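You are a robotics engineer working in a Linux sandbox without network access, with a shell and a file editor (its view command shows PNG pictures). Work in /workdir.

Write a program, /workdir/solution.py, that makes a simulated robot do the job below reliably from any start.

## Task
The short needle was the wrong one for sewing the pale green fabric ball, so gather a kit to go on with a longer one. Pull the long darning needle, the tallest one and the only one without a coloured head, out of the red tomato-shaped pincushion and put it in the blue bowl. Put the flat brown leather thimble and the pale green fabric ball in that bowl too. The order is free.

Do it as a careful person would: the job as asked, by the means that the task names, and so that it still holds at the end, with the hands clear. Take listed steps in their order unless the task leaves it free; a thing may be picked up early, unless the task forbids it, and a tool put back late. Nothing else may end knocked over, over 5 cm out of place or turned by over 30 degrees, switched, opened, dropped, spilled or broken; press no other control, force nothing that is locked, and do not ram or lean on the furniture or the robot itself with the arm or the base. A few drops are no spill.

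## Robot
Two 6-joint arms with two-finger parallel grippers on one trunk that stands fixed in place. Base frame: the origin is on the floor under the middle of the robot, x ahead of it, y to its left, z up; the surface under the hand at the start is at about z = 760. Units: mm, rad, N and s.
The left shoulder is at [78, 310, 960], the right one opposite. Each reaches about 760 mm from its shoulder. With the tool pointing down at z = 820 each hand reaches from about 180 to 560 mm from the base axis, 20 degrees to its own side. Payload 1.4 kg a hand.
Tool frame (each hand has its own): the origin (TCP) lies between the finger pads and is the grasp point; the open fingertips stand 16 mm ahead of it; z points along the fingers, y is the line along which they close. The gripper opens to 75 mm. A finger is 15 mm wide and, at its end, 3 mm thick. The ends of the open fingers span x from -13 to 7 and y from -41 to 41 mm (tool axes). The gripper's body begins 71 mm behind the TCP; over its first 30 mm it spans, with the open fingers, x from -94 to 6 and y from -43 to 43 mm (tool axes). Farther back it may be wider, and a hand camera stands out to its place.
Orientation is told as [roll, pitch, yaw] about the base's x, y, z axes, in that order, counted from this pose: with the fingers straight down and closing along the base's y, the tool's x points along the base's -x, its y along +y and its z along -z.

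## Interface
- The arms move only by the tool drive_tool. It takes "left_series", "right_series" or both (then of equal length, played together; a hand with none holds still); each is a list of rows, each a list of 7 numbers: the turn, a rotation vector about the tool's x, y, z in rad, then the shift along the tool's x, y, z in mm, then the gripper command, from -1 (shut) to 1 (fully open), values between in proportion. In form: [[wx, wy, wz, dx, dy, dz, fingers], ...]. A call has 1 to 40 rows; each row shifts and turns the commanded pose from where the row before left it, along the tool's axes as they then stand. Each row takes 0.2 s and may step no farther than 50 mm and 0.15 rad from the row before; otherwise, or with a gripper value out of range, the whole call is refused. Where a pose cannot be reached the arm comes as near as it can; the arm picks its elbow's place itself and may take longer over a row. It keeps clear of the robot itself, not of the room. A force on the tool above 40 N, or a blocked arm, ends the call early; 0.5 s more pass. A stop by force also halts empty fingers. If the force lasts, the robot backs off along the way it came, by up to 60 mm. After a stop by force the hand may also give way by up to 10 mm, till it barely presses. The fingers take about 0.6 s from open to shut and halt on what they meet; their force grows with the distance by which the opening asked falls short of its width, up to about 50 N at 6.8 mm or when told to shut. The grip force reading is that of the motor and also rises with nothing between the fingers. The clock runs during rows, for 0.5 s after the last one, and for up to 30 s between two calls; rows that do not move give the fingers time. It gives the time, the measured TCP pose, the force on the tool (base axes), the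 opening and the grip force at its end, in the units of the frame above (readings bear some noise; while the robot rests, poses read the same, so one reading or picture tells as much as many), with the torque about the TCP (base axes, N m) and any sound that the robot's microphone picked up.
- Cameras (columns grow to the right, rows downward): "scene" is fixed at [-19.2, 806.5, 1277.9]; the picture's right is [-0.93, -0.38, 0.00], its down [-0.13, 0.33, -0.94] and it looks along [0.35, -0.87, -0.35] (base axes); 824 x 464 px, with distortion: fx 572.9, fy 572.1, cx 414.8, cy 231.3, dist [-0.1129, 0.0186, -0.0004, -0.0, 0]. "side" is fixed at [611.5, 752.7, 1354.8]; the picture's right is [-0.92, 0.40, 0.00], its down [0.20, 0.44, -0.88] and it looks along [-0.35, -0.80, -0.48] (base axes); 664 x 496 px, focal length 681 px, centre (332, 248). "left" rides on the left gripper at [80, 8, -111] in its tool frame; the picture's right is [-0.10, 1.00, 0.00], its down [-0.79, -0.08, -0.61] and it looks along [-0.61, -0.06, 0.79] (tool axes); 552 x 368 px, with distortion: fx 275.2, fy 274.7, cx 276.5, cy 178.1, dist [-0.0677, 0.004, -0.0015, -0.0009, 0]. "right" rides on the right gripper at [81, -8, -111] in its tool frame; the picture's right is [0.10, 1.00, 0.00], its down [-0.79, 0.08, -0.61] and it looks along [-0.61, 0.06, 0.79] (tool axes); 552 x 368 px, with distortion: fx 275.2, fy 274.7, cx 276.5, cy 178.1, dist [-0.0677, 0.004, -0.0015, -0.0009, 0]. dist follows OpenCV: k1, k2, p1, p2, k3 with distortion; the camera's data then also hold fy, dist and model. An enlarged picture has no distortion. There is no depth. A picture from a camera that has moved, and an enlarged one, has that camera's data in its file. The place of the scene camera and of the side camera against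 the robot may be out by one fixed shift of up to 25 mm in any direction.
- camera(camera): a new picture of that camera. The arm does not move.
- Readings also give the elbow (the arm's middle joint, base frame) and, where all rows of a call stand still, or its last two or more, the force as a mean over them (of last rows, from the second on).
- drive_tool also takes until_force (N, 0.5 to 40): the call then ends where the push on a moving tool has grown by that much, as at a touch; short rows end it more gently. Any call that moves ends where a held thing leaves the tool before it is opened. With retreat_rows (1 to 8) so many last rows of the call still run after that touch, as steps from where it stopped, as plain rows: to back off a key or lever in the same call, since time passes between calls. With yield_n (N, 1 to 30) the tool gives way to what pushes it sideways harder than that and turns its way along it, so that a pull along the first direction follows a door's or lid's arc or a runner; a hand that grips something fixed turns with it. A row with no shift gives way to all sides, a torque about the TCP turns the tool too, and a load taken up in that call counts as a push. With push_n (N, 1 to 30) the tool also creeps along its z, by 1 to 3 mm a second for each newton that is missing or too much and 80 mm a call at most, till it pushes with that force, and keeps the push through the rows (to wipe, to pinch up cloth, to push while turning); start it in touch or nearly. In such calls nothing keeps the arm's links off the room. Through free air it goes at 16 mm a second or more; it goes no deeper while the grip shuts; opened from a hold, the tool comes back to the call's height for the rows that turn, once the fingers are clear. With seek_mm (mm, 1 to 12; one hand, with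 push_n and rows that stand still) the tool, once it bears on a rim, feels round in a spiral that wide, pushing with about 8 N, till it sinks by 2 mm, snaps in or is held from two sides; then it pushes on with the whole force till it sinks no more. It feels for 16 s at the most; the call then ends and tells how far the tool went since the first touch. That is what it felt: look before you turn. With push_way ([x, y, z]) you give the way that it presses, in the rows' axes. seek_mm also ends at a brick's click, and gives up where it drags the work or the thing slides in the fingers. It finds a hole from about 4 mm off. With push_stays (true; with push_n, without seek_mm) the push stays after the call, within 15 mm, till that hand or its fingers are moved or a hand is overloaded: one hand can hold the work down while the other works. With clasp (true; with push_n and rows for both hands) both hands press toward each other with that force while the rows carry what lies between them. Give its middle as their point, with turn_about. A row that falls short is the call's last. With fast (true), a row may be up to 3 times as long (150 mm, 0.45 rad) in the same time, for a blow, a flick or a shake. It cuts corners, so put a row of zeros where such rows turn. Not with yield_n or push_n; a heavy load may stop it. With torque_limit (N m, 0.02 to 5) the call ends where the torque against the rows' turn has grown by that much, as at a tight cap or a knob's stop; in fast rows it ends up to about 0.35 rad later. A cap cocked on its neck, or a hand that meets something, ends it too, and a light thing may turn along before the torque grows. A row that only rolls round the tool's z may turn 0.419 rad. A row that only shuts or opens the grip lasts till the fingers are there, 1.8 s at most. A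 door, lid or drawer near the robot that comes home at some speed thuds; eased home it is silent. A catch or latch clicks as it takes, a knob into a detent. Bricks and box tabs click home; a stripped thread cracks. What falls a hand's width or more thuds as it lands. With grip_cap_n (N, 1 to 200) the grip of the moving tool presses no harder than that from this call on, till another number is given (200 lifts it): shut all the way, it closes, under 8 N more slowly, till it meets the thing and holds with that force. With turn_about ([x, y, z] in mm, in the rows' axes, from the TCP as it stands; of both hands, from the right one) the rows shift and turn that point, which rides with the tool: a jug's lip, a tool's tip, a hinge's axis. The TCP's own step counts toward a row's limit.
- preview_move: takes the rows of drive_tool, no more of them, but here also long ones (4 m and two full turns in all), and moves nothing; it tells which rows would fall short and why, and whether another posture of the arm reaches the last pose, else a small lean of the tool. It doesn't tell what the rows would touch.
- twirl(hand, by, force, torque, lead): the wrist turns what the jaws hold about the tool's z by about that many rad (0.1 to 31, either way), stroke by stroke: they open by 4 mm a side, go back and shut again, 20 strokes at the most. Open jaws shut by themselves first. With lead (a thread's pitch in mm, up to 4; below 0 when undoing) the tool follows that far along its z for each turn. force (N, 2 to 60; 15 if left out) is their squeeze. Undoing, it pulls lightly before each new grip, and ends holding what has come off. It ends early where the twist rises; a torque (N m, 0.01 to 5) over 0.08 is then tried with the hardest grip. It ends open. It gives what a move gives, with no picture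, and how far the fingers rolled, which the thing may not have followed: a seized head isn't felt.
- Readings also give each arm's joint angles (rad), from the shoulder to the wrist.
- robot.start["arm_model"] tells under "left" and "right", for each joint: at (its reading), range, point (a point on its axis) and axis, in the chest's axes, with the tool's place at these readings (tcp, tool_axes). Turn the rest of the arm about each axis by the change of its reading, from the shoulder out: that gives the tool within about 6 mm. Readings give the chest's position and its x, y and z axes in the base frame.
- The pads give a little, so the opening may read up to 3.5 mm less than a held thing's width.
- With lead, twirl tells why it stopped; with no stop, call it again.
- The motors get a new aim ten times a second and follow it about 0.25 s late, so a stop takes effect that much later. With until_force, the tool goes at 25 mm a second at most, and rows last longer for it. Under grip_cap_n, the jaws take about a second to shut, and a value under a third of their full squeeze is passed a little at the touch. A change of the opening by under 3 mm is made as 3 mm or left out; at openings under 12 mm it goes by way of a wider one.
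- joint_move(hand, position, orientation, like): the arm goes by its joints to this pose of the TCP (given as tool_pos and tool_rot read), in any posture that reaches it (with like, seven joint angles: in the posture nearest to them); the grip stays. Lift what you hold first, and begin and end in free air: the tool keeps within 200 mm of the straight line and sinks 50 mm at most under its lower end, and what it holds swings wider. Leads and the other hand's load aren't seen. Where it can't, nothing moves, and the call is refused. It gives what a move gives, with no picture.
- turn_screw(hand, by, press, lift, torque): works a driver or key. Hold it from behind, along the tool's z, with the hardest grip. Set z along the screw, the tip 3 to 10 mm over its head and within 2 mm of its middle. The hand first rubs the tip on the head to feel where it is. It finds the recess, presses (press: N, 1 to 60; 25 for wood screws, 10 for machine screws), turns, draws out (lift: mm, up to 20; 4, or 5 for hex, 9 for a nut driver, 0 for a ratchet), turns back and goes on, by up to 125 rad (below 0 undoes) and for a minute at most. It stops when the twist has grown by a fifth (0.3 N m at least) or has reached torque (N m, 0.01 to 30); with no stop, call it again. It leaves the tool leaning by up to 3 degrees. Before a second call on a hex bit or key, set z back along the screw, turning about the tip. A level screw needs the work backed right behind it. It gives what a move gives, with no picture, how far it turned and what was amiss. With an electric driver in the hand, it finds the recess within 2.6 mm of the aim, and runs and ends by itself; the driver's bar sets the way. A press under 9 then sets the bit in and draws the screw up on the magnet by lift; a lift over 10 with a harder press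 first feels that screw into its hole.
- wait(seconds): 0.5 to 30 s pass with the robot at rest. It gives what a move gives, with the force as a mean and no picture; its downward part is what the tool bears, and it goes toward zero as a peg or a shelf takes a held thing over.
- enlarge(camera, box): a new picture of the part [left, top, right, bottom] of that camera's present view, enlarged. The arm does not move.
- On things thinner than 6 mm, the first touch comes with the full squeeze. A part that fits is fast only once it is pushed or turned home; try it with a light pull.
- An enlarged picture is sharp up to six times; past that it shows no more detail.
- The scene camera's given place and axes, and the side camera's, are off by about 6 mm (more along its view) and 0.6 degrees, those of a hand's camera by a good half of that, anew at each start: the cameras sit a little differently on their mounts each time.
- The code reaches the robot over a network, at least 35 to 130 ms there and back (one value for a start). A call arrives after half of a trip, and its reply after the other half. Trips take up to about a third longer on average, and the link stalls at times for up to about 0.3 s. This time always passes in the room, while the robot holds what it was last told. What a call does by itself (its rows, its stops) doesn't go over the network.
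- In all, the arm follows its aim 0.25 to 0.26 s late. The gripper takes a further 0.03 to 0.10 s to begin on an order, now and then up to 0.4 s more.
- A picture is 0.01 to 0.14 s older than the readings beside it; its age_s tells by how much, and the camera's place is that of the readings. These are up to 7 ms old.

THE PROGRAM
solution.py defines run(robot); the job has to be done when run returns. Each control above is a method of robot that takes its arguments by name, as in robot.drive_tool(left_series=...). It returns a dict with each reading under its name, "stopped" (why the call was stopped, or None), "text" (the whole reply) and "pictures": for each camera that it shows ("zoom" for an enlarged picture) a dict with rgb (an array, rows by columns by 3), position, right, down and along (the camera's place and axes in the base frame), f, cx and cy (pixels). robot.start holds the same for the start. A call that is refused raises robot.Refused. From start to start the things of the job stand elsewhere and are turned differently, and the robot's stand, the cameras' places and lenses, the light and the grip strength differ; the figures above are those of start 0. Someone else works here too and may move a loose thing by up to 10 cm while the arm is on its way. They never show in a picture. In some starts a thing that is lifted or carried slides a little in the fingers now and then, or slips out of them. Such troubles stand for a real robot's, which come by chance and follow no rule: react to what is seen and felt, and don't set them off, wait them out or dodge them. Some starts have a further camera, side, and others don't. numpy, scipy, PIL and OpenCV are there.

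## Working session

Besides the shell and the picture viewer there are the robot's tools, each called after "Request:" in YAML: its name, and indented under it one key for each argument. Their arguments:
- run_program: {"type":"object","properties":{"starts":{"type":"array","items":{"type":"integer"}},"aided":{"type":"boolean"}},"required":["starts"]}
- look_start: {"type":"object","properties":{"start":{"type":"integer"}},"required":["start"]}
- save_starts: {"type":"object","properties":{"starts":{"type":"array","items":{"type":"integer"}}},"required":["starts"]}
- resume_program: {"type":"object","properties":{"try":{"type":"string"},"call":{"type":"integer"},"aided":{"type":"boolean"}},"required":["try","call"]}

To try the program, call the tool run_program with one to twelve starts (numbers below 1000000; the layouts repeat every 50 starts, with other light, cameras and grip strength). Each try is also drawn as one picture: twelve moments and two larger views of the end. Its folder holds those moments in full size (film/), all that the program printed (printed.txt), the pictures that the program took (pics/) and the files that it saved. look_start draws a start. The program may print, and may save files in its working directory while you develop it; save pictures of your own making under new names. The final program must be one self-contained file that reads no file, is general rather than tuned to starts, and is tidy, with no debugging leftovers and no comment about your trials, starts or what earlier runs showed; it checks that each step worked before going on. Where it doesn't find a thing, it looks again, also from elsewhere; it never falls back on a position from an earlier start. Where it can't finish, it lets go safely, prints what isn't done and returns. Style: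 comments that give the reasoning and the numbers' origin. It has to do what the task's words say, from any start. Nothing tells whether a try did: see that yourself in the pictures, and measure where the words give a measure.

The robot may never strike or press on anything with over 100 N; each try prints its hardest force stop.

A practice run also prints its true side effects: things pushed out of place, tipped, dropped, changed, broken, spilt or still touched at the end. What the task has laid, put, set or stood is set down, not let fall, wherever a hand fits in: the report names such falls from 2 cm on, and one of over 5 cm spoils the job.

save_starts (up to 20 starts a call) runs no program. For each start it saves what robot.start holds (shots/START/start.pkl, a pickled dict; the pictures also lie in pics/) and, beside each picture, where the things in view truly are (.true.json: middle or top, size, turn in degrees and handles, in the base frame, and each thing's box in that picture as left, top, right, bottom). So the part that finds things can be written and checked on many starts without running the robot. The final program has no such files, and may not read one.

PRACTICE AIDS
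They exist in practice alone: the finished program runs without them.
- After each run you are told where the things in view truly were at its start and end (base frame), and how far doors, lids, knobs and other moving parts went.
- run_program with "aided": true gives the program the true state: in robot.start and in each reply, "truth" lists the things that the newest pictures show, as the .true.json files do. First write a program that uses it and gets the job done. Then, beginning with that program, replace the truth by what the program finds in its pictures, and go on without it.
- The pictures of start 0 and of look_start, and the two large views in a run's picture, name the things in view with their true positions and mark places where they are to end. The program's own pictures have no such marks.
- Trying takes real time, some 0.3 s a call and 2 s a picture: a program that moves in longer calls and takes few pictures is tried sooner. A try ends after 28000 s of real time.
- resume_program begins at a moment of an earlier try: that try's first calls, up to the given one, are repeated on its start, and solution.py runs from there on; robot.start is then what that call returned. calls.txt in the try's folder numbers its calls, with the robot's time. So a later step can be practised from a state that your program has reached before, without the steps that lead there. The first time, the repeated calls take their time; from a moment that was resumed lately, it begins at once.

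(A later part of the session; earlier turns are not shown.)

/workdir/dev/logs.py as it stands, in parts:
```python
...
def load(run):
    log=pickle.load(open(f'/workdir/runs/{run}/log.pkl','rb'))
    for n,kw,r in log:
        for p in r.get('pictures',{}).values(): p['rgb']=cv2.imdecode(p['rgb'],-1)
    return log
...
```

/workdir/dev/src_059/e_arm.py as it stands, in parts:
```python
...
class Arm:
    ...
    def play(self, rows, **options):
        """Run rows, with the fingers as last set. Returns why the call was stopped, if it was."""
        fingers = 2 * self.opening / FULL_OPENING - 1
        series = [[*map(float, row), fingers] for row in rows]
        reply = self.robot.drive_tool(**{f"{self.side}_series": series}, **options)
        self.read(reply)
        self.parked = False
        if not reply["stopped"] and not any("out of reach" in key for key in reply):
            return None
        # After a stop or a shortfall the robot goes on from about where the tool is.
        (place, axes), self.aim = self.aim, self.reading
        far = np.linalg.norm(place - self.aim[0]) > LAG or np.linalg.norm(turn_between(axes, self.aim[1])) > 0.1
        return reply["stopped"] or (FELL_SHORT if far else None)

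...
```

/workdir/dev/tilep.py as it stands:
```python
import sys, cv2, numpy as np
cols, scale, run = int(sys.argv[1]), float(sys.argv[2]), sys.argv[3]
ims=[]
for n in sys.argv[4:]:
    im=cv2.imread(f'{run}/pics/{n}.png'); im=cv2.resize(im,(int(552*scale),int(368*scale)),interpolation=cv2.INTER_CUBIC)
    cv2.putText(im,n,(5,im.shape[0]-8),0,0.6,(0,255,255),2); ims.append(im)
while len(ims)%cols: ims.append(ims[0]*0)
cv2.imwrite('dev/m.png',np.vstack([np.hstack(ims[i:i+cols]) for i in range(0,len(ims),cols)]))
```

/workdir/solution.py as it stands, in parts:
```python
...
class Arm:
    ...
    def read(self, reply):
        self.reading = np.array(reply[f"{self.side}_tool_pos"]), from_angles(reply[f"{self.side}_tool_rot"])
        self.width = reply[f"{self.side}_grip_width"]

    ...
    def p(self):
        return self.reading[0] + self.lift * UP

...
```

```bash
cd /workdir && python3 dev/tilep.py 3 0.8 runs/059_start332 081_right 086_right 102_right 107_right 124_right 128_right 133_right 148_right 166_right && cp dev/m.png dev/m332.png && python3 dev/tilep.py 3 0.8 runs/059_start326 112_right 128_right 141_left && cp dev/m.png dev/m326.png
```

```text
(no output)
```

View /workdir/dev/m332.png

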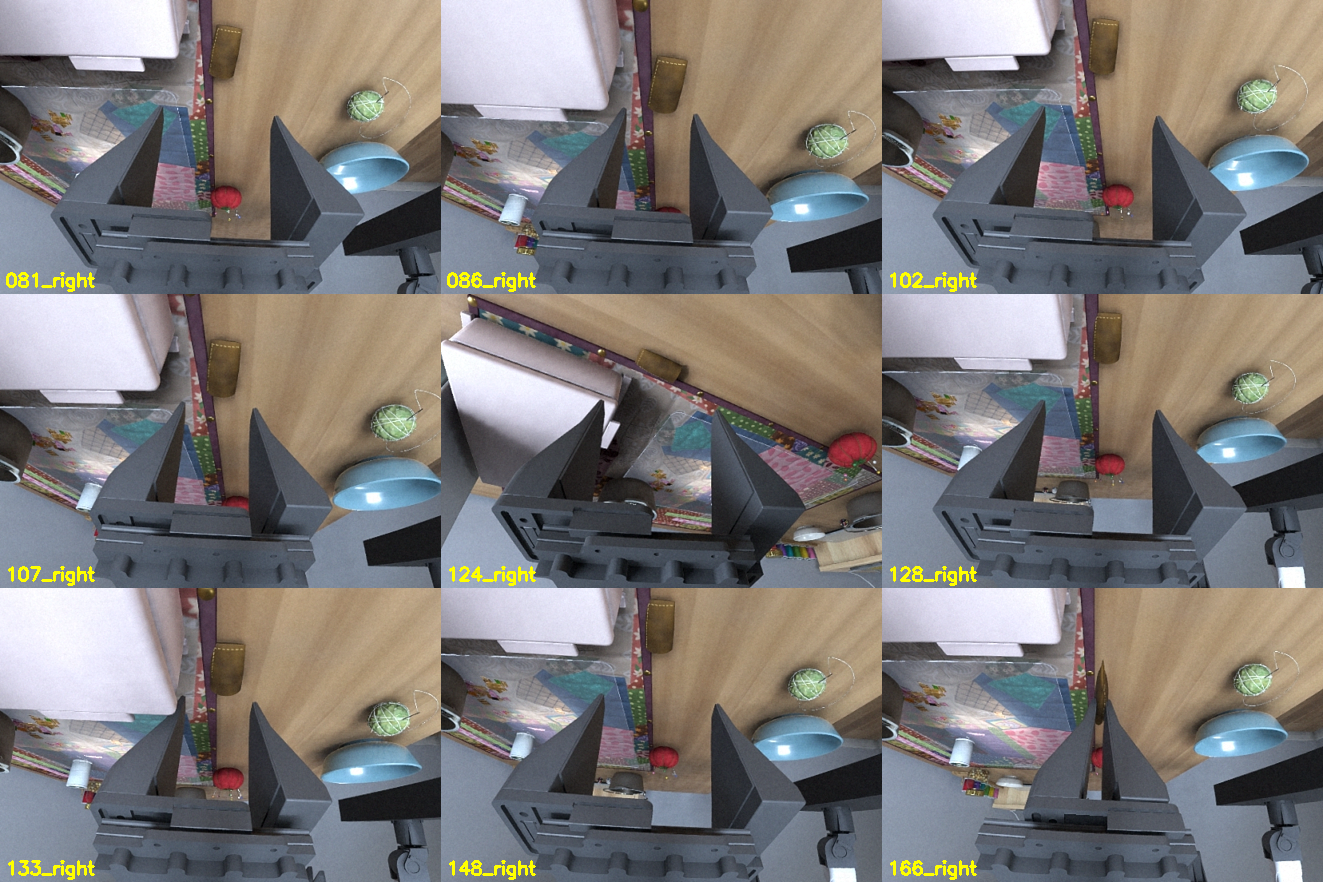

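View /workdir/dev/m326.png

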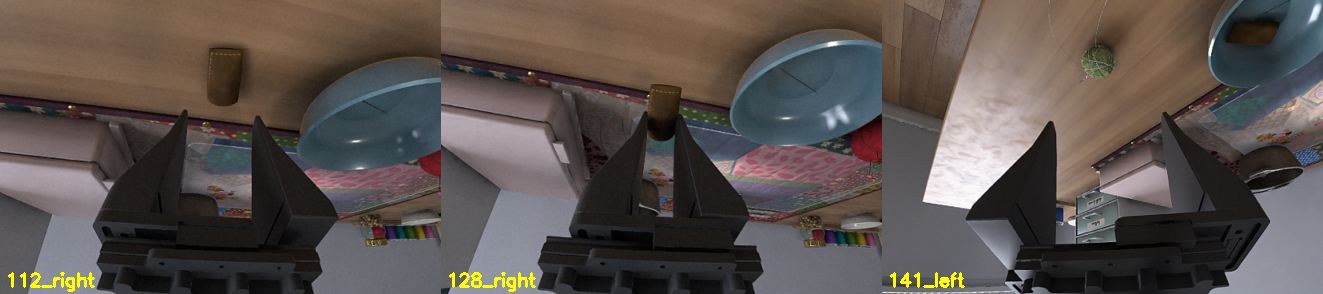

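Request:
run_program:
  starts: [335,336,337,338,339,340,341,342,343,344,346,347]

```text
start 335: the program ran to its end; ended at 208 s after 142 calls; force stops 0; side effects: long darning needle was let fall 2 cm into its place; picture: runs/060_start335/film.png
truly, at the start (base frame, mm): long darning needle middle [483.0, 169.0, 811.0], turned -124.0 degrees; scrap bowl middle [379.0, -18.0, 782.0], turned -14.0 degrees; leather thimble middle [365.0, -222.0, 766.0], turned -113.0 degrees; fabric ball middle [330.0, -130.0, 775.0], turned -90.0 degrees; pot of finished beads middle [580.0, 465.0, 790.0], turned 10.0 degrees; finished fabric bead middle [580.0, 436.0, 777.0], turned -90.0 degrees; finished fabric bead middle [580.0, 465.0, 777.0], turned -90.0 degrees; finished fabric bead middle [580.0, 493.0, 777.0], turned -90.0 degrees; bail of the pot of finished beads middle [630.0, 474.0, 822.0], turned to -0.0 degrees (shut 0.0, open 165.0); finished fabric bead middle [605.0, 451.0, 777.0], turned -90.0 degrees; finished fabric bead middle [605.0, 479.0, 777.0], turned -90.0 degrees; pincushion middle [470.0, 150.0, 782.0], turned 90.0 degrees; sewing box lid middle [641.0, -281.0, 813.0], turned to -0.0 degrees (shut 0.0, open 93.0)
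truly, at the end (base frame, mm): long darning needle middle [386.0, -29.0, 767.0], turned -151.0 degrees; scrap bowl middle [379.0, -18.0, 782.0], turned -14.0 degrees; leather thimble middle [380.0, -24.0, 774.0], turned -100.0 degrees; fabric ball middle [358.0, -32.0, 785.0], turned -67.0 degrees; glass-headed pin middle [448.0, 144.0, 804.0], turned 33.0 degrees; pincushion middle [466.0, 155.0, 782.0], turned 93.0 degrees; glass-headed pin middle [463.0, 131.0, 802.0], turned 84.0 degrees; glass-headed pin middle [480.0, 140.0, 804.0], turned 136.0 degrees; top drawer of the notions chest middle [681.0, -460.0, 945.0], slid to 0.0 (shut 0.0, open 140.0); sewing box lid middle [641.0, -281.0, 813.0], turned to -0.0 degrees (shut 0.0, open 93.0); second drawer of the notions chest middle [681.0, -460.0, 889.0], slid to 0.0 (shut 0.0, open 140.0); lid of the recipe box middle [696.0, -446.0, 1001.0], turned to -0.0 degrees (shut 0.0, open 110.0); flat box for recipe sheets middle [698.0, -446.0, 994.0], turned -90.0 degrees; thread spool middle [568.0, -640.0, 797.0], turned -90.0 degrees; third drawer of the notions chest middle [681.0, -460.0, 833.0], slid to 0.0 (shut 0.0, open 140.0); sewing box middle [642.0, -281.0, 785.0], turned -91.0 degrees
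truly, parts that move: bail of the pot of finished beads turns from 0 (shut) to 165 (open) degrees: -0 at the start, -0 to -0 on the way, -0 at the end; sewing box lid turns from 0 (shut) to 93 (open) degrees: -0 at the start, -0 to -0 on the way, -0 at the end; top drawer of the notions chest slides from 0 (shut) to 140 (open) mm: 0 at the start, 0 to 0 on the way, 0 at the end; second drawer of the notions chest slides from 0 (shut) to 140 (open) mm: 0 at the start, 0 to 0 on the way, 0 at the end; lid of the recipe box turns from 0 (shut) to 110 (open) degrees: -0 at the start, -0 to -0 on the way, -0 at the end; third drawer of the notions chest slides from 0 (shut) to 140 (open) mm: 0 at the start, 0 to 0 on the way, 0 at the end
All three things are in the bowl.

start 336: the program ran to its end; ended at 189 s after 136 calls; force stops 0; side effects: none; picture: runs/060_start336/film.png
truly, at the start (base frame, mm): scrap bowl middle [468.0, 14.0, 782.0], turned -24.0 degrees; leather thimble middle [467.0, -126.0, 766.0], turned -7.0 degrees; fabric ball middle [380.0, -130.0, 775.0], turned -90.0 degrees; small thread reel middle [602.0, -246.0, 785.0], turned -90.0 degrees; pot of finished beads middle [630.0, 465.0, 790.0], turned 10.0 degrees; finished fabric bead middle [630.0, 436.0, 777.0], turned -90.0 degrees; finished fabric bead middle [630.0, 465.0, 777.0], turned -90.0 degrees; finished fabric bead middle [630.0, 493.0, 777.0], turned -90.0 degrees; finished fabric bead middle [655.0, 451.0, 777.0], turned -90.0 degrees; finished fabric bead middle [655.0, 479.0, 777.0], turned -90.0 degrees; pincushion middle [520.0, 150.0, 782.0], turned 90.0 degrees; bail of the pot of finished beads middle [680.0, 474.0, 822.0], turned to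 -0.0 degrees (shut 0.0, open 165.0)
truly, at the end (base frame, mm): long darning needle middle [464.0, 7.0, 767.0], turned -154.0 degrees; scrap bowl middle [468.0, 14.0, 782.0], turned -24.0 degrees; leather thimble middle [483.0, 10.0, 775.0], turned -7.0 degrees; fabric ball middle [444.0, 11.0, 783.0], turned -90.0 degrees; glass-headed pin middle [494.0, 165.0, 802.0], turned -20.0 degrees; glass-headed pin middle [509.0, 176.0, 804.0], turned -72.0 degrees; glass-headed pin middle [498.0, 146.0, 804.0], turned 31.0 degrees; glass-headed pin middle [513.0, 133.0, 802.0], turned 82.0 degrees; pincushion middle [516.0, 157.0, 782.0], turned 91.0 degrees; glass-headed pin middle [539.0, 159.0, 802.0], turned -175.0 degrees; glass-headed pin middle [530.0, 142.0, 804.0], turned 134.0 degrees; small thread reel middle [602.0, -246.0, 785.0], turned -90.0 degrees
truly, parts that move: bail of the pot of finished beads turns from 0 (shut) to 165 (open) degrees: -0 at the start, -0 to -0 on the way, -0 at the end; sewing box lid turns from 0 (shut) to 93 (open) degrees: -0 at the start, -0 to -0 on the way, -0 at the end
All three things are in the bowl.

start 337: the program ran to its end; ended at 216 s after 141 calls; force stops 0; side effects: thimble was dropped, not set down; leather thimble was let fall 5 cm into its place; picture: runs/060_start337/film.png
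truly, at the start (base frame, mm): long darning needle middle [533.0, 169.0, 811.0], turned -124.0 degrees; scrap bowl middle [413.0, 27.0, 782.0], turned 95.0 degrees; leather thimble middle [392.0, -204.0, 766.0], turned 135.0 degrees; fabric ball middle [380.0, -130.0, 775.0], turned -90.0 degrees; pot of finished beads middle [630.0, 465.0, 790.0], turned 10.0 degrees; finished fabric bead middle [630.0, 436.0, 777.0], turned -90.0 degrees; finished fabric bead middle [630.0, 465.0, 777.0], turned -90.0 degrees; finished fabric bead middle [630.0, 493.0, 777.0], turned -90.0 degrees; pincushion middle [520.0, 150.0, 782.0], turned 90.0 degrees
truly, at the end (base frame, mm): long darning needle middle [416.0, 21.0, 767.0], turned -144.0 degrees; scrap bowl middle [413.0, 27.0, 782.0], turned 95.0 degrees; leather thimble middle [405.0, 31.0, 771.0], turned 119.0 degrees; fabric ball middle [435.0, 31.0, 783.0], turned -132.0 degrees; glass-headed pin middle [492.0, 162.0, 802.0], turned -17.0 degrees; glass-headed pin middle [507.0, 174.0, 804.0], turned -69.0 degrees; glass-headed pin middle [498.0, 144.0, 804.0], turned 34.0 degrees; pincushion middle [515.0, 155.0, 782.0], turned 94.0 degrees; glass-headed pin middle [538.0, 159.0, 802.0], turned -172.0 degrees; glass-headed pin middle [513.0, 132.0, 802.0], turned 86.0 degrees; glass-headed pin middle [529.0, 141.0, 804.0], turned 137.0 degrees; pot of finished beads middle [630.0, 465.0, 790.0], turned 10.0 degrees
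truly, parts that move: sewing box lid turns from 0 (shut) to 93 (open) degrees: -0 at the start, -0 to -0 on the way, -0 at the end
thimble, attempt 1: the thimble is not in the fingers
All three things are in the bowl.

start 338: the program ran to its end; ended at 226 s after 149 calls; force stops 0; side effects: none; picture: runs/060_start338/film.png
truly, at the start (base frame, mm): scrap bowl middle [406.0, 39.0, 782.0], turned 146.0 degrees; leather thimble middle [493.0, -227.0, 766.0], turned 103.0 degrees; fabric ball middle [380.0, -80.0, 775.0], turned -90.0 degrees; pot of finished beads middle [630.0, 515.0, 790.0], turned 10.0 degrees; pincushion middle [520.0, 200.0, 782.0], turned 90.0 degrees; finished fabric bead middle [630.0, 486.0, 777.0], turned -90.0 degrees; finished fabric bead middle [630.0, 515.0, 777.0], turned -90.0 degrees; finished fabric bead middle [630.0, 543.0, 777.0], turned -90.0 degrees; sewing box lid middle [692.0, -231.0, 813.0], turned to -0.0 degrees (shut 0.0, open 93.0); finished fabric bead middle [655.0, 500.0, 777.0], turned -90.0 degrees; finished fabric bead middle [655.0, 529.0, 777.0], turned -90.0 degrees
truly, at the end (base frame, mm): long darning needle middle [412.0, 36.0, 767.0], turned -127.0 degrees; scrap bowl middle [406.0, 39.0, 782.0], turned 146.0 degrees; leather thimble middle [406.0, 49.0, 774.0], turned 117.0 degrees; fabric ball middle [389.0, 26.0, 782.0], turned -99.0 degrees; glass-headed pin middle [497.0, 192.0, 804.0], turned 35.0 degrees; glass-headed pin middle [512.0, 180.0, 802.0], turned 86.0 degrees; glass-headed pin middle [536.0, 207.0, 802.0], turned -171.0 degrees; pincushion middle [514.0, 203.0, 782.0], turned 95.0 degrees; glass-headed pin middle [528.0, 190.0, 804.0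], turned 138.0 degrees
truly, parts that move: sewing box lid turns from 0 (shut) to 93 (open) degrees: -0 at the start, -0 to -0 on the way, -0 at the end; third drawer of the notions chest slides from 0 (shut) to 140 (open) mm: 0 at the start, 0 to 0 on the way, 0 at the end; bottom drawer of the notions chest slides from 0 (shut) to 140 (open) mm: 0 at the start, 0 to 0 on the way, 0 at the end; lid of the recipe box turns from 0 (shut) to 110 (open) degrees: -0 at the start, -0 to -0 on the way, -0 at the end; second drawer of the notions chest slides from 0 (shut) to 140 (open) mm: 0 at the start, 0 to 0 on the way, 0 at the end; top drawer of the notions chest slides from 0 (shut) to 140 (open) mm: 0 at the start, 0 to 0 on the way, 0 at the end; bail of the small aluminium pot turns from 0 (shut) to 165 (open) degrees: -0 at the start, -0 to -0 on the way, -0 at the end
All three things are in the bowl.

start 339: the program ran to its end; ended at 212 s after 153 calls; force stops 0; side effects: none; picture: runs/060_start339/film.png
truly, at the start (base frame, mm): scrap bowl middle [486.0, -69.0, 782.0], turned -78.0 degrees; leather thimble middle [515.0, -229.0, 766.0], turned -178.0 degrees; fabric ball middle [430.0, -180.0, 775.0], turned -90.0 degrees; pot of finished beads middle [680.0, 415.0, 790.0], turned 10.0 degrees; finished fabric bead middle [680.0, 415.0, 777.0], turned -90.0 degrees; finished fabric bead middle [680.0, 443.0, 777.0], turned -90.0 degrees
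truly, at the end (base frame, mm): long darning needle middle [491.0, -65.0, 767.0], turned -108.0 degrees; scrap bowl middle [489.0, -67.0, 782.0], turned -72.0 degrees; leather thimble middle [479.0, -65.0, 774.0], turned -165.0 degrees; fabric ball middle [498.0, -85.0, 784.0], turned -159.0 degrees; glass-headed pin middle [544.0, 112.0, 802.0], turned -18.0 degrees
truly, parts that move: sewing box lid turns from 0 (shut) to 93 (open) degrees: -0 at the start, -0 to -0 on the way, -0 at the end
All three things are in the bowl.

start 340: the program ran to its end; ended at 196 s after 138 calls; force stops 0; side effects: long darning needle was let fall 2 cm into its place; picture: runs/060_start340/film.png
truly, at the start (base frame, mm): scrap bowl middle [343.0, -51.0, 782.0], turned 12.0 degrees; leather thimble middle [430.0, -197.0, 766.0], turned 45.0 degrees; fabric ball middle [330.0, -180.0, 775.0], turned -90.0 degrees; pot of finished beads middle [580.0, 415.0, 790.0], turned 10.0 degrees; finished fabric bead middle [580.0, 415.0, 777.0], turned -90.0 degrees; finished fabric bead middle [580.0, 443.0, 777.0], turned -90.0 degrees; finished fabric bead middle [580.0, 386.0, 777.0], turned -90.0 degrees; bail of the pot of finished beads middle [630.0, 424.0, 822.0], turned to -0.0 degrees (shut 0.0, open 165.0); finished fabric bead middle [605.0, 429.0, 777.0], turned -90.0 degrees; finished fabric bead middle [605.0, 401.0, 777.0], turned -90.0 degrees; pincushion middle [470.0, 100.0, 782.0], turned 90.0 degrees; stray fabric scrap middle [634.0, -59.0, 766.0], its own corners [[628.0, -45.0, 766.0], [627.0, -67.0, 766.0], [639.0, -68.0, 766.0], [640.0, -57.0, 766.0]], 100% lying open; sewing box lid middle [641.0, -331.0, 813.0], turned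 to -0.0 degrees (shut 0.0, open 93.0); finished fabric bead middle [665.0, 515.0, 773.0], turned -90.0 degrees; sewing box middle [642.0, -331.0, 785.0], turned -91.0 degrees
truly, at the end (base frame, mm): long darning needle middle [347.0, -53.0, 767.0], turned -166.0 degrees; scrap bowl middle [343.0, -51.0, 782.0], turned 12.0 degrees; leather thimble middle [345.0, -58.0, 774.0], turned 41.0 degrees; fabric ball middle [322.0, -37.0, 784.0], turned -173.0 degrees; glass-headed pin middle [447.0, 95.0, 804.0], turned 34.0 degrees; pincushion middle [464.0, 106.0, 782.0], turned 94.0 degrees; glass-headed pin middle [462.0, 83.0, 802.0], turned 86.0 degrees; glass-headed pin middle [479.0, 93.0, 804.0], turned 137.0 degrees; sewing box lid middle [641.0, -331.0, 813.0], turned to -0.0 degrees (shut 0.0, open 93.0); top drawer of the notions chest middle [681.0, -510.0, 945.0], slid to 0.0 (shut 0.0, open 140.0); sewing box middle [642.0, -331.0, 785.0], turned -91.0 degrees; lid of the recipe box middle [696.0, -496.0, 1001.0], turned to -0.0 degrees (shut 0.0, open 110.0); second drawer of the notions chest middle [681.0, -510.0, 889.0], slid to 0.0 (shut 0.0, open 140.0); flat box for recipe sheets middle [698.0, -496.0, 994.0], turned -90.0 degrees
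truly, parts that move: bail of the pot of finished beads turns from 0 (shut) to 165 (open) degrees: -0 at the start, -0 to -0 on the way, -0 at the end; sewing box lid turns from 0 (shut) to 93 (open) degrees: -0 at the start, -0 to -0 on the way, -0 at the end; top drawer of the notions chest slides from 0 (shut) to 140 (open) mm: 0 at the start, 0 to 0 on the way, 0 at the end; lid of the recipe box turns from 0 (shut) to 110 (open) degrees: -0 at the start, -0 to -0 on the way, -0 at the end; second drawer of the notions chest slides from 0 (shut) to 140 (open) mm: 0 at the start, 0 to 0 on the way, 0 at the end
All three things are in the bowl.

start 341: the program ran to its end; ended at 211 s after 148 calls; force stops 0; side effects: none; picture: runs/060_start341/film.png
truly, at the start (base frame, mm): scrap bowl middle [361.0, -42.0, 782.0], turned 45.0 degrees; leather thimble middle [513.0, -106.0, 766.0], turned -95.0 degrees; fabric ball middle [380.0, -180.0, 775.0], turned -90.0 degrees; finished fabric bead middle [605.0, 401.0, 777.0], turned -90.0 degrees; pincushion middle [520.0, 100.0, 782.0], turned 90.0 degrees; pot of finished beads middle [630.0, 415.0, 790.0], turned 10.0 degrees; finished fabric bead middle [630.0, 443.0, 777.0], turned -90.0 degrees; finished fabric bead middle [630.0, 415.0, 777.0], turned -90.0 degrees; finished fabric bead middle [630.0, 386.0, 777.0], turned -90.0 degrees; finished fabric bead middle [655.0, 429.0, 777.0], turned -90.0 degrees; finished fabric bead middle [655.0, 400.0, 777.0], turned -90.0 degrees; bail of the pot of finished beads middle [680.0, 424.0, 822.0], turned to -0.0 degrees (shut 0.0, open 165.0)
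truly, at the end (base frame, mm): long darning needle middle [372.0, -45.0, 767.0], turned -145.0 degrees; scrap bowl middle [362.0, -42.0, 782.0], turned 48.0 degrees; leather thimble middle [368.0, -52.0, 774.0], turned -89.0 degrees; fabric ball middle [345.0, -56.0, 783.0], turned -86.0 degrees; finished fabric bead middle [605.0, 401.0, 777.0], turned -90.0 degrees; pot of finished beads middle [630.0, 415.0, 790.0], turned 10.0 degrees; glass-headed pin middle [498.0, 97.0, 804.0], turned 31.0 degrees; pincushion middle [516.0, 108.0, 782.0], turned 91.0 degrees; glass-headed pin middle [512.0, 85.0, 802.0], turned 82.0 degrees; glass-headed pin middle [529.0, 93.0, 804.0], turned 134.0 degrees
truly, parts that move: bail of the pot of finished beads turns from 0 (shut) to 165 (open) degrees: -0 at the start, -0 to -0 on the way, -0 at the end; sewing box lid turns from 0 (shut) to 93 (open) degrees: -0 at the start, -0 to -0 on the way, -0 at the end
All three things are in the bowl.

start 342: the program ran to its end; ended at 233 s after 163 calls; force stops 0; side effects: none; picture: runs/060_start342/film.png
truly, at the start (base frame, mm): scrap bowl middle [432.0, 142.0, 782.0], turned -115.0 degrees; leather thimble middle [441.0, -146.0, 766.0], turned -64.0 degrees; fabric ball middle [430.0, -80.0, 775.0], turned -90.0 degrees
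truly, at the end (base frame, mm): long darning needle middle [429.0, 141.0, 767.0], turned -153.0 degrees; scrap bowl middle [432.0, 142.0, 782.0], turned -115.0 degrees; leather thimble middle [447.0, 146.0, 775.0], turned -21.0 degrees; fabric ball middle [409.0, 138.0, 783.0], turned -53.0 degrees; glass-headed pin middle [559.0, 224.0, 804.0], turned -72.0 degrees; pincushion middle [566.0, 204.0, 782.0], turned 91.0 degrees
truly, parts that move: sewing box lid turns from 0 (shut) to 93 (open) degrees: -0 at the start, -0 to -0 on the way, -0 at the end; second drawer of the notions chest slides from 0 (shut) to 140 (open) mm: 0 at the start, 0 to 0 on the way, 0 at the end; third drawer of the notions chest slides from 0 (shut) to 140 (open) mm: 0 at the start, 0 to 0 on the way, 0 at the end
All three things are in the bowl.

start 343: the program ran to its end; ended at 212 s after 150 calls; force stops 0; side effects: none; picture: runs/060_start343/film.png
truly, at the start (base frame, mm): scrap bowl middle [423.0, -34.0, 782.0], turned 63.0 degrees; leather thimble middle [448.0, -213.0, 766.0], turned -136.0 degrees; fabric ball middle [380.0, -180.0, 775.0], turned -90.0 degrees; pot of finished beads middle [630.0, 415.0, 790.0], turned 10.0 degrees; finished fabric bead middle [630.0, 415.0, 777.0], turned -90.0 degrees; finished fabric bead middle [630.0, 443.0, 777.0], turned -90.0 degrees; finished fabric bead middle [630.0, 386.0, 777.0], turned -90.0 degrees; sewing box lid middle [691.0, -331.0, 813.0], turned to -0.0 degrees (shut 0.0, open 93.0); bail of the pot of finished beads middle [680.0, 424.0, 822.0], turned to -0.0 degrees (shut 0.0, open 165.0); pincushion middle [520.0, 100.0, 782.0], turned 90.0 degrees; finished fabric bead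 middle [655.0, 429.0, 777.0], turned -90.0 degrees; finished fabric bead middle [655.0, 400.0, 777.0], turned -90.0 degrees; sewing box middle [692.0, -331.0, 785.0], turned -91.0 degrees
truly, at the end (base frame, mm): long darning needle middle [429.0, -38.0, 767.0], turned -142.0 degrees; scrap bowl middle [424.0, -34.0, 782.0], turned 65.0 degrees; leather thimble middle [422.0, -44.0, 774.0], turned -123.0 degrees; fabric ball middle [442.0, -13.0, 786.0], turned -75.0 degrees; glass-headed pin middle [507.0, 128.0, 804.0], turned -70.0 degrees; glass-headed pin middle [492.0, 117.0, 802.0], turned -19.0 degrees; pot of finished beads middle [630.0, 415.0, 790.0], turned 10.0 degrees; glass-headed pin middle [497.0, 98.0, 804.0], turned 33.0 degrees; pincushion middle [514.0, 109.0, 782.0], turned 93.0 degrees; glass-headed pin middle [537.0, 112.0, 802.0], turned -173.0 degrees; glass-headed pin middle [512.0, 86.0, 802.0], turned 84.0 degrees; glass-headed pin middle [529.0, 95.0, 804.0], turned 136.0 degrees
truly, parts that move: sewing box lid turns from 0 (shut) to 93 (open) degrees: -0 at the start, -0 to -0 on the way, -0 at the end; bail of the pot of finished beads turns from 0 (shut) to 165 (open) degrees: -0 at the start, -0 to -0 on the way, -0 at the end
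All three things are in the bowl.

start 344: the program ran to its end; ended at 207 s after 143 calls; force stops 0; side effects: none; picture: runs/060_start344/film.png
truly, at the start (base frame, mm): scrap bowl middle [406.0, 22.0, 782.0], turned 52.0 degrees; leather thimble middle [457.0, -186.0, 766.0], turned 70.0 degrees; fabric ball middle [430.0, -130.0, 775.0], turned -90.0 degrees; finished fabric bead middle [655.0, 479.0, 777.0], turned -90.0 degrees
truly, at the end (base frame, mm): long darning needle middle [410.0, 17.0, 767.0], turned -132.0 degrees; scrap bowl middle [406.0, 22.0, 782.0], turned 52.0 degrees; leather thimble middle [411.0, 28.0, 774.0], turned 102.0 degrees; fabric ball middle [388.0, 9.0, 783.0], turned -82.0 degrees; glass-headed pin middle [542.0, 161.0, 802.0], turned -15.0 degrees; glass-headed pin middle [556.0, 174.0, 804.0], turned -66.0 degrees; glass-headed pin middle [548.0, 143.0, 804.0], turned 37.0 degrees; pincushion middle [565.0, 155.0, 782.0], turned 97.0 degrees; glass-headed pin middle [563.0, 132.0, 802.0], turned 88.0 degrees; glass-headed pin middle [587.0, 159.0, 802.0], turned -169.0 degrees; glass-headed pin middle [580.0, 142.0, 804.0], turned 140.0 degrees; finished fabric bead middle [655.0, 479.0, 777.0], turned -90.0 degrees
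truly, parts that move: sewing box lid turns from 0 (shut) to 93 (open) degrees: -0 at the start, -0 to -0 on the way, -0 at the end
All three things are in the bowl.

start 346: the program ran to its end; ended at 202 s after 137 calls; force stops 0; side effects: none; picture: runs/060_start346/film.png
truly, at the start (base frame, mm): scrap bowl middle [451.0, 3.0, 782.0], turned 99.0 degrees; leather thimble middle [401.0, -248.0, 766.0], turned -24.0 degrees; fabric ball middle [380.0, -130.0, 775.0], turned -90.0 degrees; pot of finished beads middle [630.0, 465.0, 790.0], turned 10.0 degrees; finished fabric bead middle [630.0, 436.0, 777.0], turned -90.0 degrees; finished fabric bead middle [630.0, 465.0, 777.0], turned -90.0 degrees; finished fabric bead middle [630.0, 493.0, 777.0], turned -90.0 degrees; pincushion middle [520.0, 150.0, 782.0], turned 90.0 degrees; finished fabric bead middle [655.0, 450.0, 777.0], turned -90.0 degrees; finished fabric bead middle [655.0, 479.0, 777.0], turned -90.0 degrees; bail of the pot of finished beads middle [680.0, 474.0, 822.0], turned to -0.0 degrees (shut 0.0, open 165.0)
truly, at the end (base frame, mm): long darning needle middle [459.0, -2.0, 767.0], turned -129.0 degrees; scrap bowl middle [451.0, 3.0, 782.0], turned 99.0 degrees; leather thimble middle [462.0, 11.0, 774.0], turned -21.0 degrees; fabric ball middle [434.0, -10.0, 782.0], turned -106.0 degrees; glass-headed pin middle [489.0, 166.0, 802.0], turned -30.0 degrees; glass-headed pin middle [506.0, 175.0, 804.0], turned -82.0 degrees; glass-headed pin middle [490.0, 147.0, 804.0], turned 21.0 degrees; glass-headed pin middle [502.0, 132.0, 802.0], turned 73.0 degrees; pincushion middle [510.0, 154.0, 782.0], turned 81.0 degrees; glass-headed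 pin middle [533.0, 153.0, 802.0], turned 176.0 degrees; glass-headed pin middle [521.0, 138.0, 804.0], turned 124.0 degrees
truly, parts that move: bail of the pot of finished beads turns from 0 (shut) to 165 (open) degrees: -0 at the start, -0 to -0 on the way, -0 at the end; sewing box lid turns from 0 (shut) to 93 (open) degrees: -0 at the start, -0 to -0 on the way, -0 at the end; second drawer of the notions chest slides from 0 (shut) to 140 (open) mm: 0 at the start, 0 to 0 on the way, 0 at the end; top drawer of the notions chest slides from 0 (shut) to 140 (open) mm: 0 at the start, 0 to 0 on the way, 0 at the end; third drawer of the notions chest slides from 0 (shut) to 140 (open) mm: 0 at the start, 0 to 0 on the way, 0 at the end
All three things are in the bowl.

start 347: the program ran to its end; ended at 205 s after 138 calls; force stops 0; side effects: none; picture: runs/060_start347/film.png
truly, at the start (base frame, mm): scrap bowl middle [448.0, 5.0, 782.0], turned 25.0 degrees; leather thimble middle [430.0, -191.0, 766.0], turned 111.0 degrees; fabric ball middle [380.0, -130.0, 775.0], turned -90.0 degrees; finished fabric bead middle [605.0, 479.0, 777.0], turned -90.0 degrees; pot of finished beads middle [630.0, 465.0, 790.0], turned 10.0 degrees; finished fabric bead middle [630.0, 465.0, 777.0], turned -90.0 degrees; finished fabric bead middle [630.0, 493.0, 777.0], turned -90.0 degrees; pincushion middle [520.0, 150.0, 782.0], turned 90.0 degrees; finished fabric bead middle [655.0, 450.0, 777.0], turned -90.0 degrees; finished fabric bead middle [655.0, 479.0, 777.0], turned -90.0 degrees; bail of the pot of finished beads middle [680.0, 474.0, 822.0], turned to -0.0 degrees (shut 0.0, open 165.0)
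truly, at the end (base frame, mm): long darning needle middle [448.0, 6.0, 767.0], turned -102.0 degrees; scrap bowl middle [450.0, 6.0, 782.0], turned 29.0 degrees; leather thimble middle [453.0, 19.0, 775.0], turned 111.0 degrees; fabric ball middle [431.0, -6.0, 782.0], turned -98.0 degrees; glass-headed pin middle [495.0, 162.0, 802.0], turned -18.0 degrees; glass-headed pin middle [500.0, 144.0, 804.0], turned 33.0 degrees; finished fabric bead middle [605.0, 479.0, 777.0], turned -90.0 degrees; pincushion middle [517.0, 155.0, 782.0], turned 93.0 degrees; glass-headed pin middle [540.0, 158.0, 802.0], turned -172.0 degrees; glass-headed pin middle [515.0, 132.0, 802.0], turned 85.0 degrees; glass-headed pin middle [532.0, 141.0, 804.0], turned 136.0 degrees; pot of finished beads middle [630.0, 465.0, 790.0], turned 10.0 degrees; finished fabric bead middle [630.0, 465.0, 777.0], turned -90.0 degrees; finished fabric bead middle [630.0, 493.0, 777.0], turned -90.0 degrees; finished fabric bead middle [655.0, 450.0, 777.0], turned -90.0 degrees; finished fabric bead middle [655.0, 479.0, 777.0], turned -90.0 degrees
truly, parts that move: bail of the pot of finished beads turns from 0 (shut) to 165 (open) degrees: -0 at the start, -0 to -0 on the way, -0 at the end; sewing box lid turns from 0 (shut) to 93 (open) degrees: -0 at the start, -0 to -0 on the way, -0 at the end
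All three things are in the bowl.
```

```bash
cd /workdir && cmp solution.py dev/solution_059.py && cat dev/t_fall.py | head -30; python3 - <<'E'
import pickle,glob,re,numpy as np
np.set_printoptions(suppress=True,precision=0,linewidth=200)
for f in sorted(glob.glob('/workdir/runs/0[345]*/notes.txt')):
    t=open(f).read()
    ms=re.findall(r'\[(\d+)\] set down thimble \[([^\]]*)\] axes z \[([^\]]*)\]',t)
    if not ms: continue
    log=pickle.load(open(f.replace('notes.txt','log.pkl'),'rb'))
    for i,off,z in ms:
        i=int(i); tr={x['name']:x for x in log[i][2].get('truth',[])}
        th=tr.get('leather thimble')
        if not th: continue
        prev=[k for k in range(i-1,0,-1) if log[k][0]=='camera'][0]; p={x['name']:x for x in log[prev][2].get('truth',[])}.get('leather thimble')
        rim=re.findall(r'\[%d\] rim \[([^\]]*)\]'%i,t)
        print(f.split('/')[3],'hover z',th['middle'][2],'lifted z',p and p['middle'][2],'axes z',z,'rim',rim)
E
```

```text
import sys,glob,re,pickle,numpy as np
for run in sorted(sum((glob.glob('runs/'+g) for g in sys.argv[1:]),[])):
    log=pickle.load(open(run+'/log.pkl','rb')); N=open(run+'/notes.txt').read()
    m=re.search(r'\[(\d+)\] down needle.*middle z (\S+)',N)
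    if not m: continue
    j,z=int(m[1]),float(m[2]); side='left' if 'left_series' in log[j][1] else 'right'
    out=[]
    for i in range(j-6,j+5):
        T=[t for t in log[i][2].get('truth',[]) if 'darning' in t['name']]
        if T and log[i][2]['pictures']: out.append((i-j,round(T[0]['centre'][2]+(log[j][2][side+'_tool_pos'][2]-log[i-1][2][side+'_tool_pos'][2] if i<j else 0),1),T[0].get('foot_top_z')))
    print(run[5:],z,out)Traceback (most recent call last):
  File "<stdin>", line 14, in <module>
KeyError: 'middle'
```

```bash
cd /workdir && cat > dev/t_hover.py <<'E'
import pickle,glob,re,sys,numpy as np
np.set_printoptions(suppress=True,precision=0,linewidth=200)
for f in sorted(sum((glob.glob(f'/workdir/runs/{g}/notes.txt') for g in sys.argv[1:]),[])):
    t=open(f).read()
    ms=re.findall(r'\[(\d+)\] set down (thimble|ball) \[([^\]]*)\] axes z \[([^\]]*)\]',t)
    if not ms: continue
    log=pickle.load(open(f.replace('notes.txt','log.pkl'),'rb'))
    for i,name,off,z in ms:
        i=int(i); get=lambda k:next((x for x in log[k][2].get('truth',[]) if x['name'] in('leather '+name,'fabric '+name)),None)
        th=get(i)
        if not th or name!='thimble': continue
        prev=[k for k in range(i-1,0,-1) if log[k][0]=='camera'][0]; p=get(prev)
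        rim=re.findall(r'\[%d\] rim \[([^\]]*)\]'%i,t)
        print(f.split('/')[3],name,'hover',round(th['centre'][2]),th.get('foot_top_z'),'lifted',p and round(p['centre'][2]),'z',z,'rim',rim)
E
python3 dev/t_hover.py '0[345]*' | tail -32
```

```text
032_start68 thimble hover 823 [811.0, 835.0] lifted 766 z  0.2 -0.  -1.  rim ['-1.4  1.9 -4.9']
037_start68 thimble hover 776 [765.0, 787.0] lifted 835 z  0.  -0.2 -1.  rim ['0.1 0.9 1.4']
037_start69 thimble hover 818 [804.0, 831.0] lifted 833 z  0.3  0.  -0.9 rim ['-0.3  1.3 -2.1']
037_start77 thimble hover 813 [803.0, 823.0] lifted 829 z -0.  0. -1. rim ['-0.1 -0.9 -1.5']
038_start70 thimble hover 820 [812.0, 828.0] lifted 819 z  0.  0. -1. rim [' 0.3  3.3 -5.2']
038_start71 thimble hover 819 [812.0, 826.0] lifted 832 z -0.  0. -1. rim [' 0.8  2.6 -4.3']
038_start72 thimble hover 819 [813.0, 826.0] lifted 830 z  0.3 -0.  -0.9 rim [' 2.8  0.  -2.4']
038_start73 thimble hover 823 [813.0, 832.0] lifted 833 z  0.1  0.1 -1.  rim [' 1.9  2.9 -5.2']
038_start74 thimble hover 821 [814.0, 827.0] lifted 837 z  0.  0. -1. rim [' 0.9 -0.6 -1.8']
038_start75 thimble hover 824 [812.0, 836.0] lifted 833 z -0.   0.2 -1.  rim [' 1.1 -0.4 -2.7']
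038_start76 thimble hover 815 [802.0, 827.0] lifted 835 z  0.4  0.3 -0.8 rim [' 6.8  2.9 -5.2']
038_start77 thimble hover 824 [812.0, 837.0] lifted 832 z  0.2 -0.1 -1.  rim ['-1.   2.  -4.4']
038_start78 thimble hover 821 [815.0, 828.0] lifted 833 z  0.  0. -1. rim [' 1.4  0.3 -2.5']
038_start79 thimble hover 816 [808.0, 825.0] lifted 826 z  0.2 -0.  -1.  rim [' 1.4 -0.7 -1.9']
039_start100 thimble hover 811 [804.0, 818.0] lifted 821 z -0. -0. -1. rim [' 2.3  0.  -4. ']
039_start101 thimble hover 822 [811.0, 833.0] lifted 882 z -0.   0.2 -1.  rim [' 1.5 -0.5 -3.1']
039_start104 thimble hover 821 [813.0, 830.0] lifted 812 z  0.1  0.  -1.  rim [' 0.  -0.3 -0.7']
039_start105 thimble hover 807 [800.0, 815.0] lifted 828 z  0.5  0.1 -0.9 rim [' 5.9  2.  -3.7']
039_start110 thimble hover 823 [816.0, 830.0] lifted 814 z  0.  0. -1. rim ['-0.1 -0.   0.2']
039_start112 thimble hover 820 [810.0, 830.0] lifted 818 z  0.3  0.1 -1.  rim [' 3.  -3.8 -7. ']
049_start45 thimble hover 819 [813.0, 826.0] lifted 836 z  0. -0. -1. rim ['-0.2  0.5  1.2']
050_start145 thimble hover 849 [842.0, 855.0] lifted 838 z  0. -0. -1. rim [' 0.9 -0.6 -2.1']
050_start145 thimble hover 848 [842.0, 855.0] lifted 849 z  0. -0. -1. rim [' 0.1 -0.  -0.4']
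050_start145 thimble hover 848 [841.0, 854.0] lifted 848 z  0. -0. -1. rim ['-0.  -0.   0.1']
050_start145 thimble hover 848 [841.0, 854.0] lifted 848 z  0. -0. -1. rim ['-0.2  0.1  0. ']
050_start145 thimble hover 848 [841.0, 854.0] lifted 848 z  0. -0. -1. rim ['-0.2 -0.   0.1']
050_start145 thimble hover 842 [834.0, 850.0] lifted 848 z -0.1 -0.1 -1.  rim ['-0.9  0.8  2.1']
050_start95 thimble hover 856 [849.0, 862.0] lifted 839 z  0. -0. -1. rim ['  8.3  -0.6 -13.7']
051_start145 thimble hover 851 [841.0, 861.0] lifted 884 z -0.3 -0.  -1.  rim [' 0.  -0.1  0. ']
051_start195 thimble hover 858 [850.0, 866.0] lifted 839 z  0.1 -0.1 -1.  rim [' 4.7  1.1 -7.4']
051_start45 thimble hover 857 [849.0, 865.0] lifted 840 z  0.1 -0.1 -1.  rim [' 3.2 -0.2 -0.3']
054_start318 thimble hover 818 [811.0, 824.0] lifted 833 z -0.  0. -1. rim [' 0.2 -0.3 -0.7']
```

```bash
cd /workdir && ls runs/060_start337/pics/*.png | xargs -n1 basename | tr '\n' ' '; echo; sed -n 72,104p runs/060_start337/calls.txt | sed 's/drive_tool/d/' | tr '\n' ';'; echo; for f in runs/0[3-5]*/notes.txt; do n=$(grep -c "TROUBLE thimble the thimble is not in" $f); [ $n -gt 0 ] && echo -n "$(basename $(dirname $f)):$n "; done; echo; grep -l "not in the fingers" runs/05[39]*/printed.txt runs/060*/printed.txt
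```

```text
000_left.png 000_right.png 000_scene.png 000_side.png 005_left.png 008_left.png 012_left.png 016_left.png 019_zoom.png 023_zoom.png 026_zoom.png 031_zoom.png 039_zoom.png 043_left.png 048_left.png 052_zoom.png 057_zoom.png 062_zoom.png 070_left.png 072_zoom.png 077_right.png 081_right.png 084_right.png 088_right.png 093_right.png 098_right.png 112_right.png 119_left.png 121_left.png 126_right.png 131_right.png 135_right.png 149_right.png 152_right.png 157_right.png 165_right.png 167_right.png 
72 109.7 s camera;73 113.5 s d;74 114.7 s d;75 115.7 s wait;76 115.8 s camera;77 119.7 s d;78 121.4 s d;79 122.5 s wait;80 122.5 s camera;81 123.7 s d;82 125.0 s d;83 126.0 s d;84 127.2 s d;85 128.3 s d;86 129.5 s d;87 130.7 s d;88 131.8 s d;89 135.0 s d;90 137.3 s d;91 138.4 s wait;92 138.5 s camera;93 143.2 s d;94 144.4 s d;95 149.0 s d;96 153.3 s d;97 154.4 s wait;98 154.5 s camera;99 155.7 s wait;100 155.8 s camera;101 160.2 s d;102 163.6 s d;103 164.7 s wait;104 164.7 s camera;
030_start54:1 032_start72:5 038_start72:1 050_start145:1 054_start318:2 
runs/059_start326/printed.txt
runs/060_start337/printed.txt
```

View /workdir/runs/060_start337/film.png

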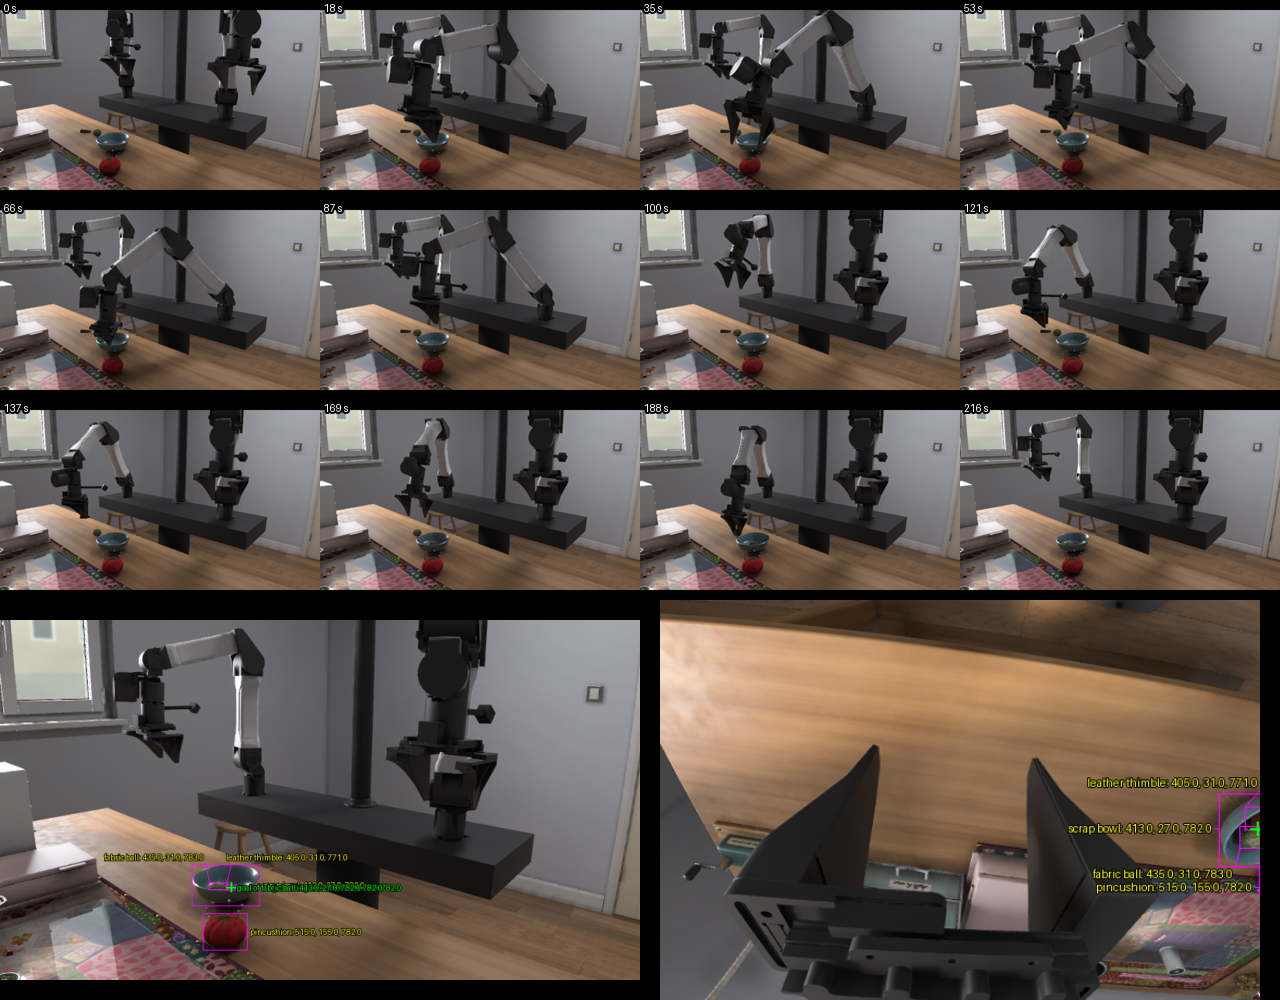

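```bash
cd /workdir && cmp solution.py runs/060_start347/solution.py && echo same-as-tested; grep -n -i -E "note\(|open\(|pickle|truth|imread|imwrite|trial|earlier|debug|TODO" solution.py; grep -n "print(" solution.py; awk 'length>112' solution.py | wc -l; python3 -c "import runpy; print(callable(runpy.run_path('solution.py')['run']))"
```

```text
same-as-tested
78:        print(f"{step}: {trouble}")
1550:                print(f"{name}, attempt {attempt + 1}: {trouble}")
1576:    print(f"Not in the bowl: {', '.join(missing)}." if missing else "All three things are in the bowl.")
0
True
```

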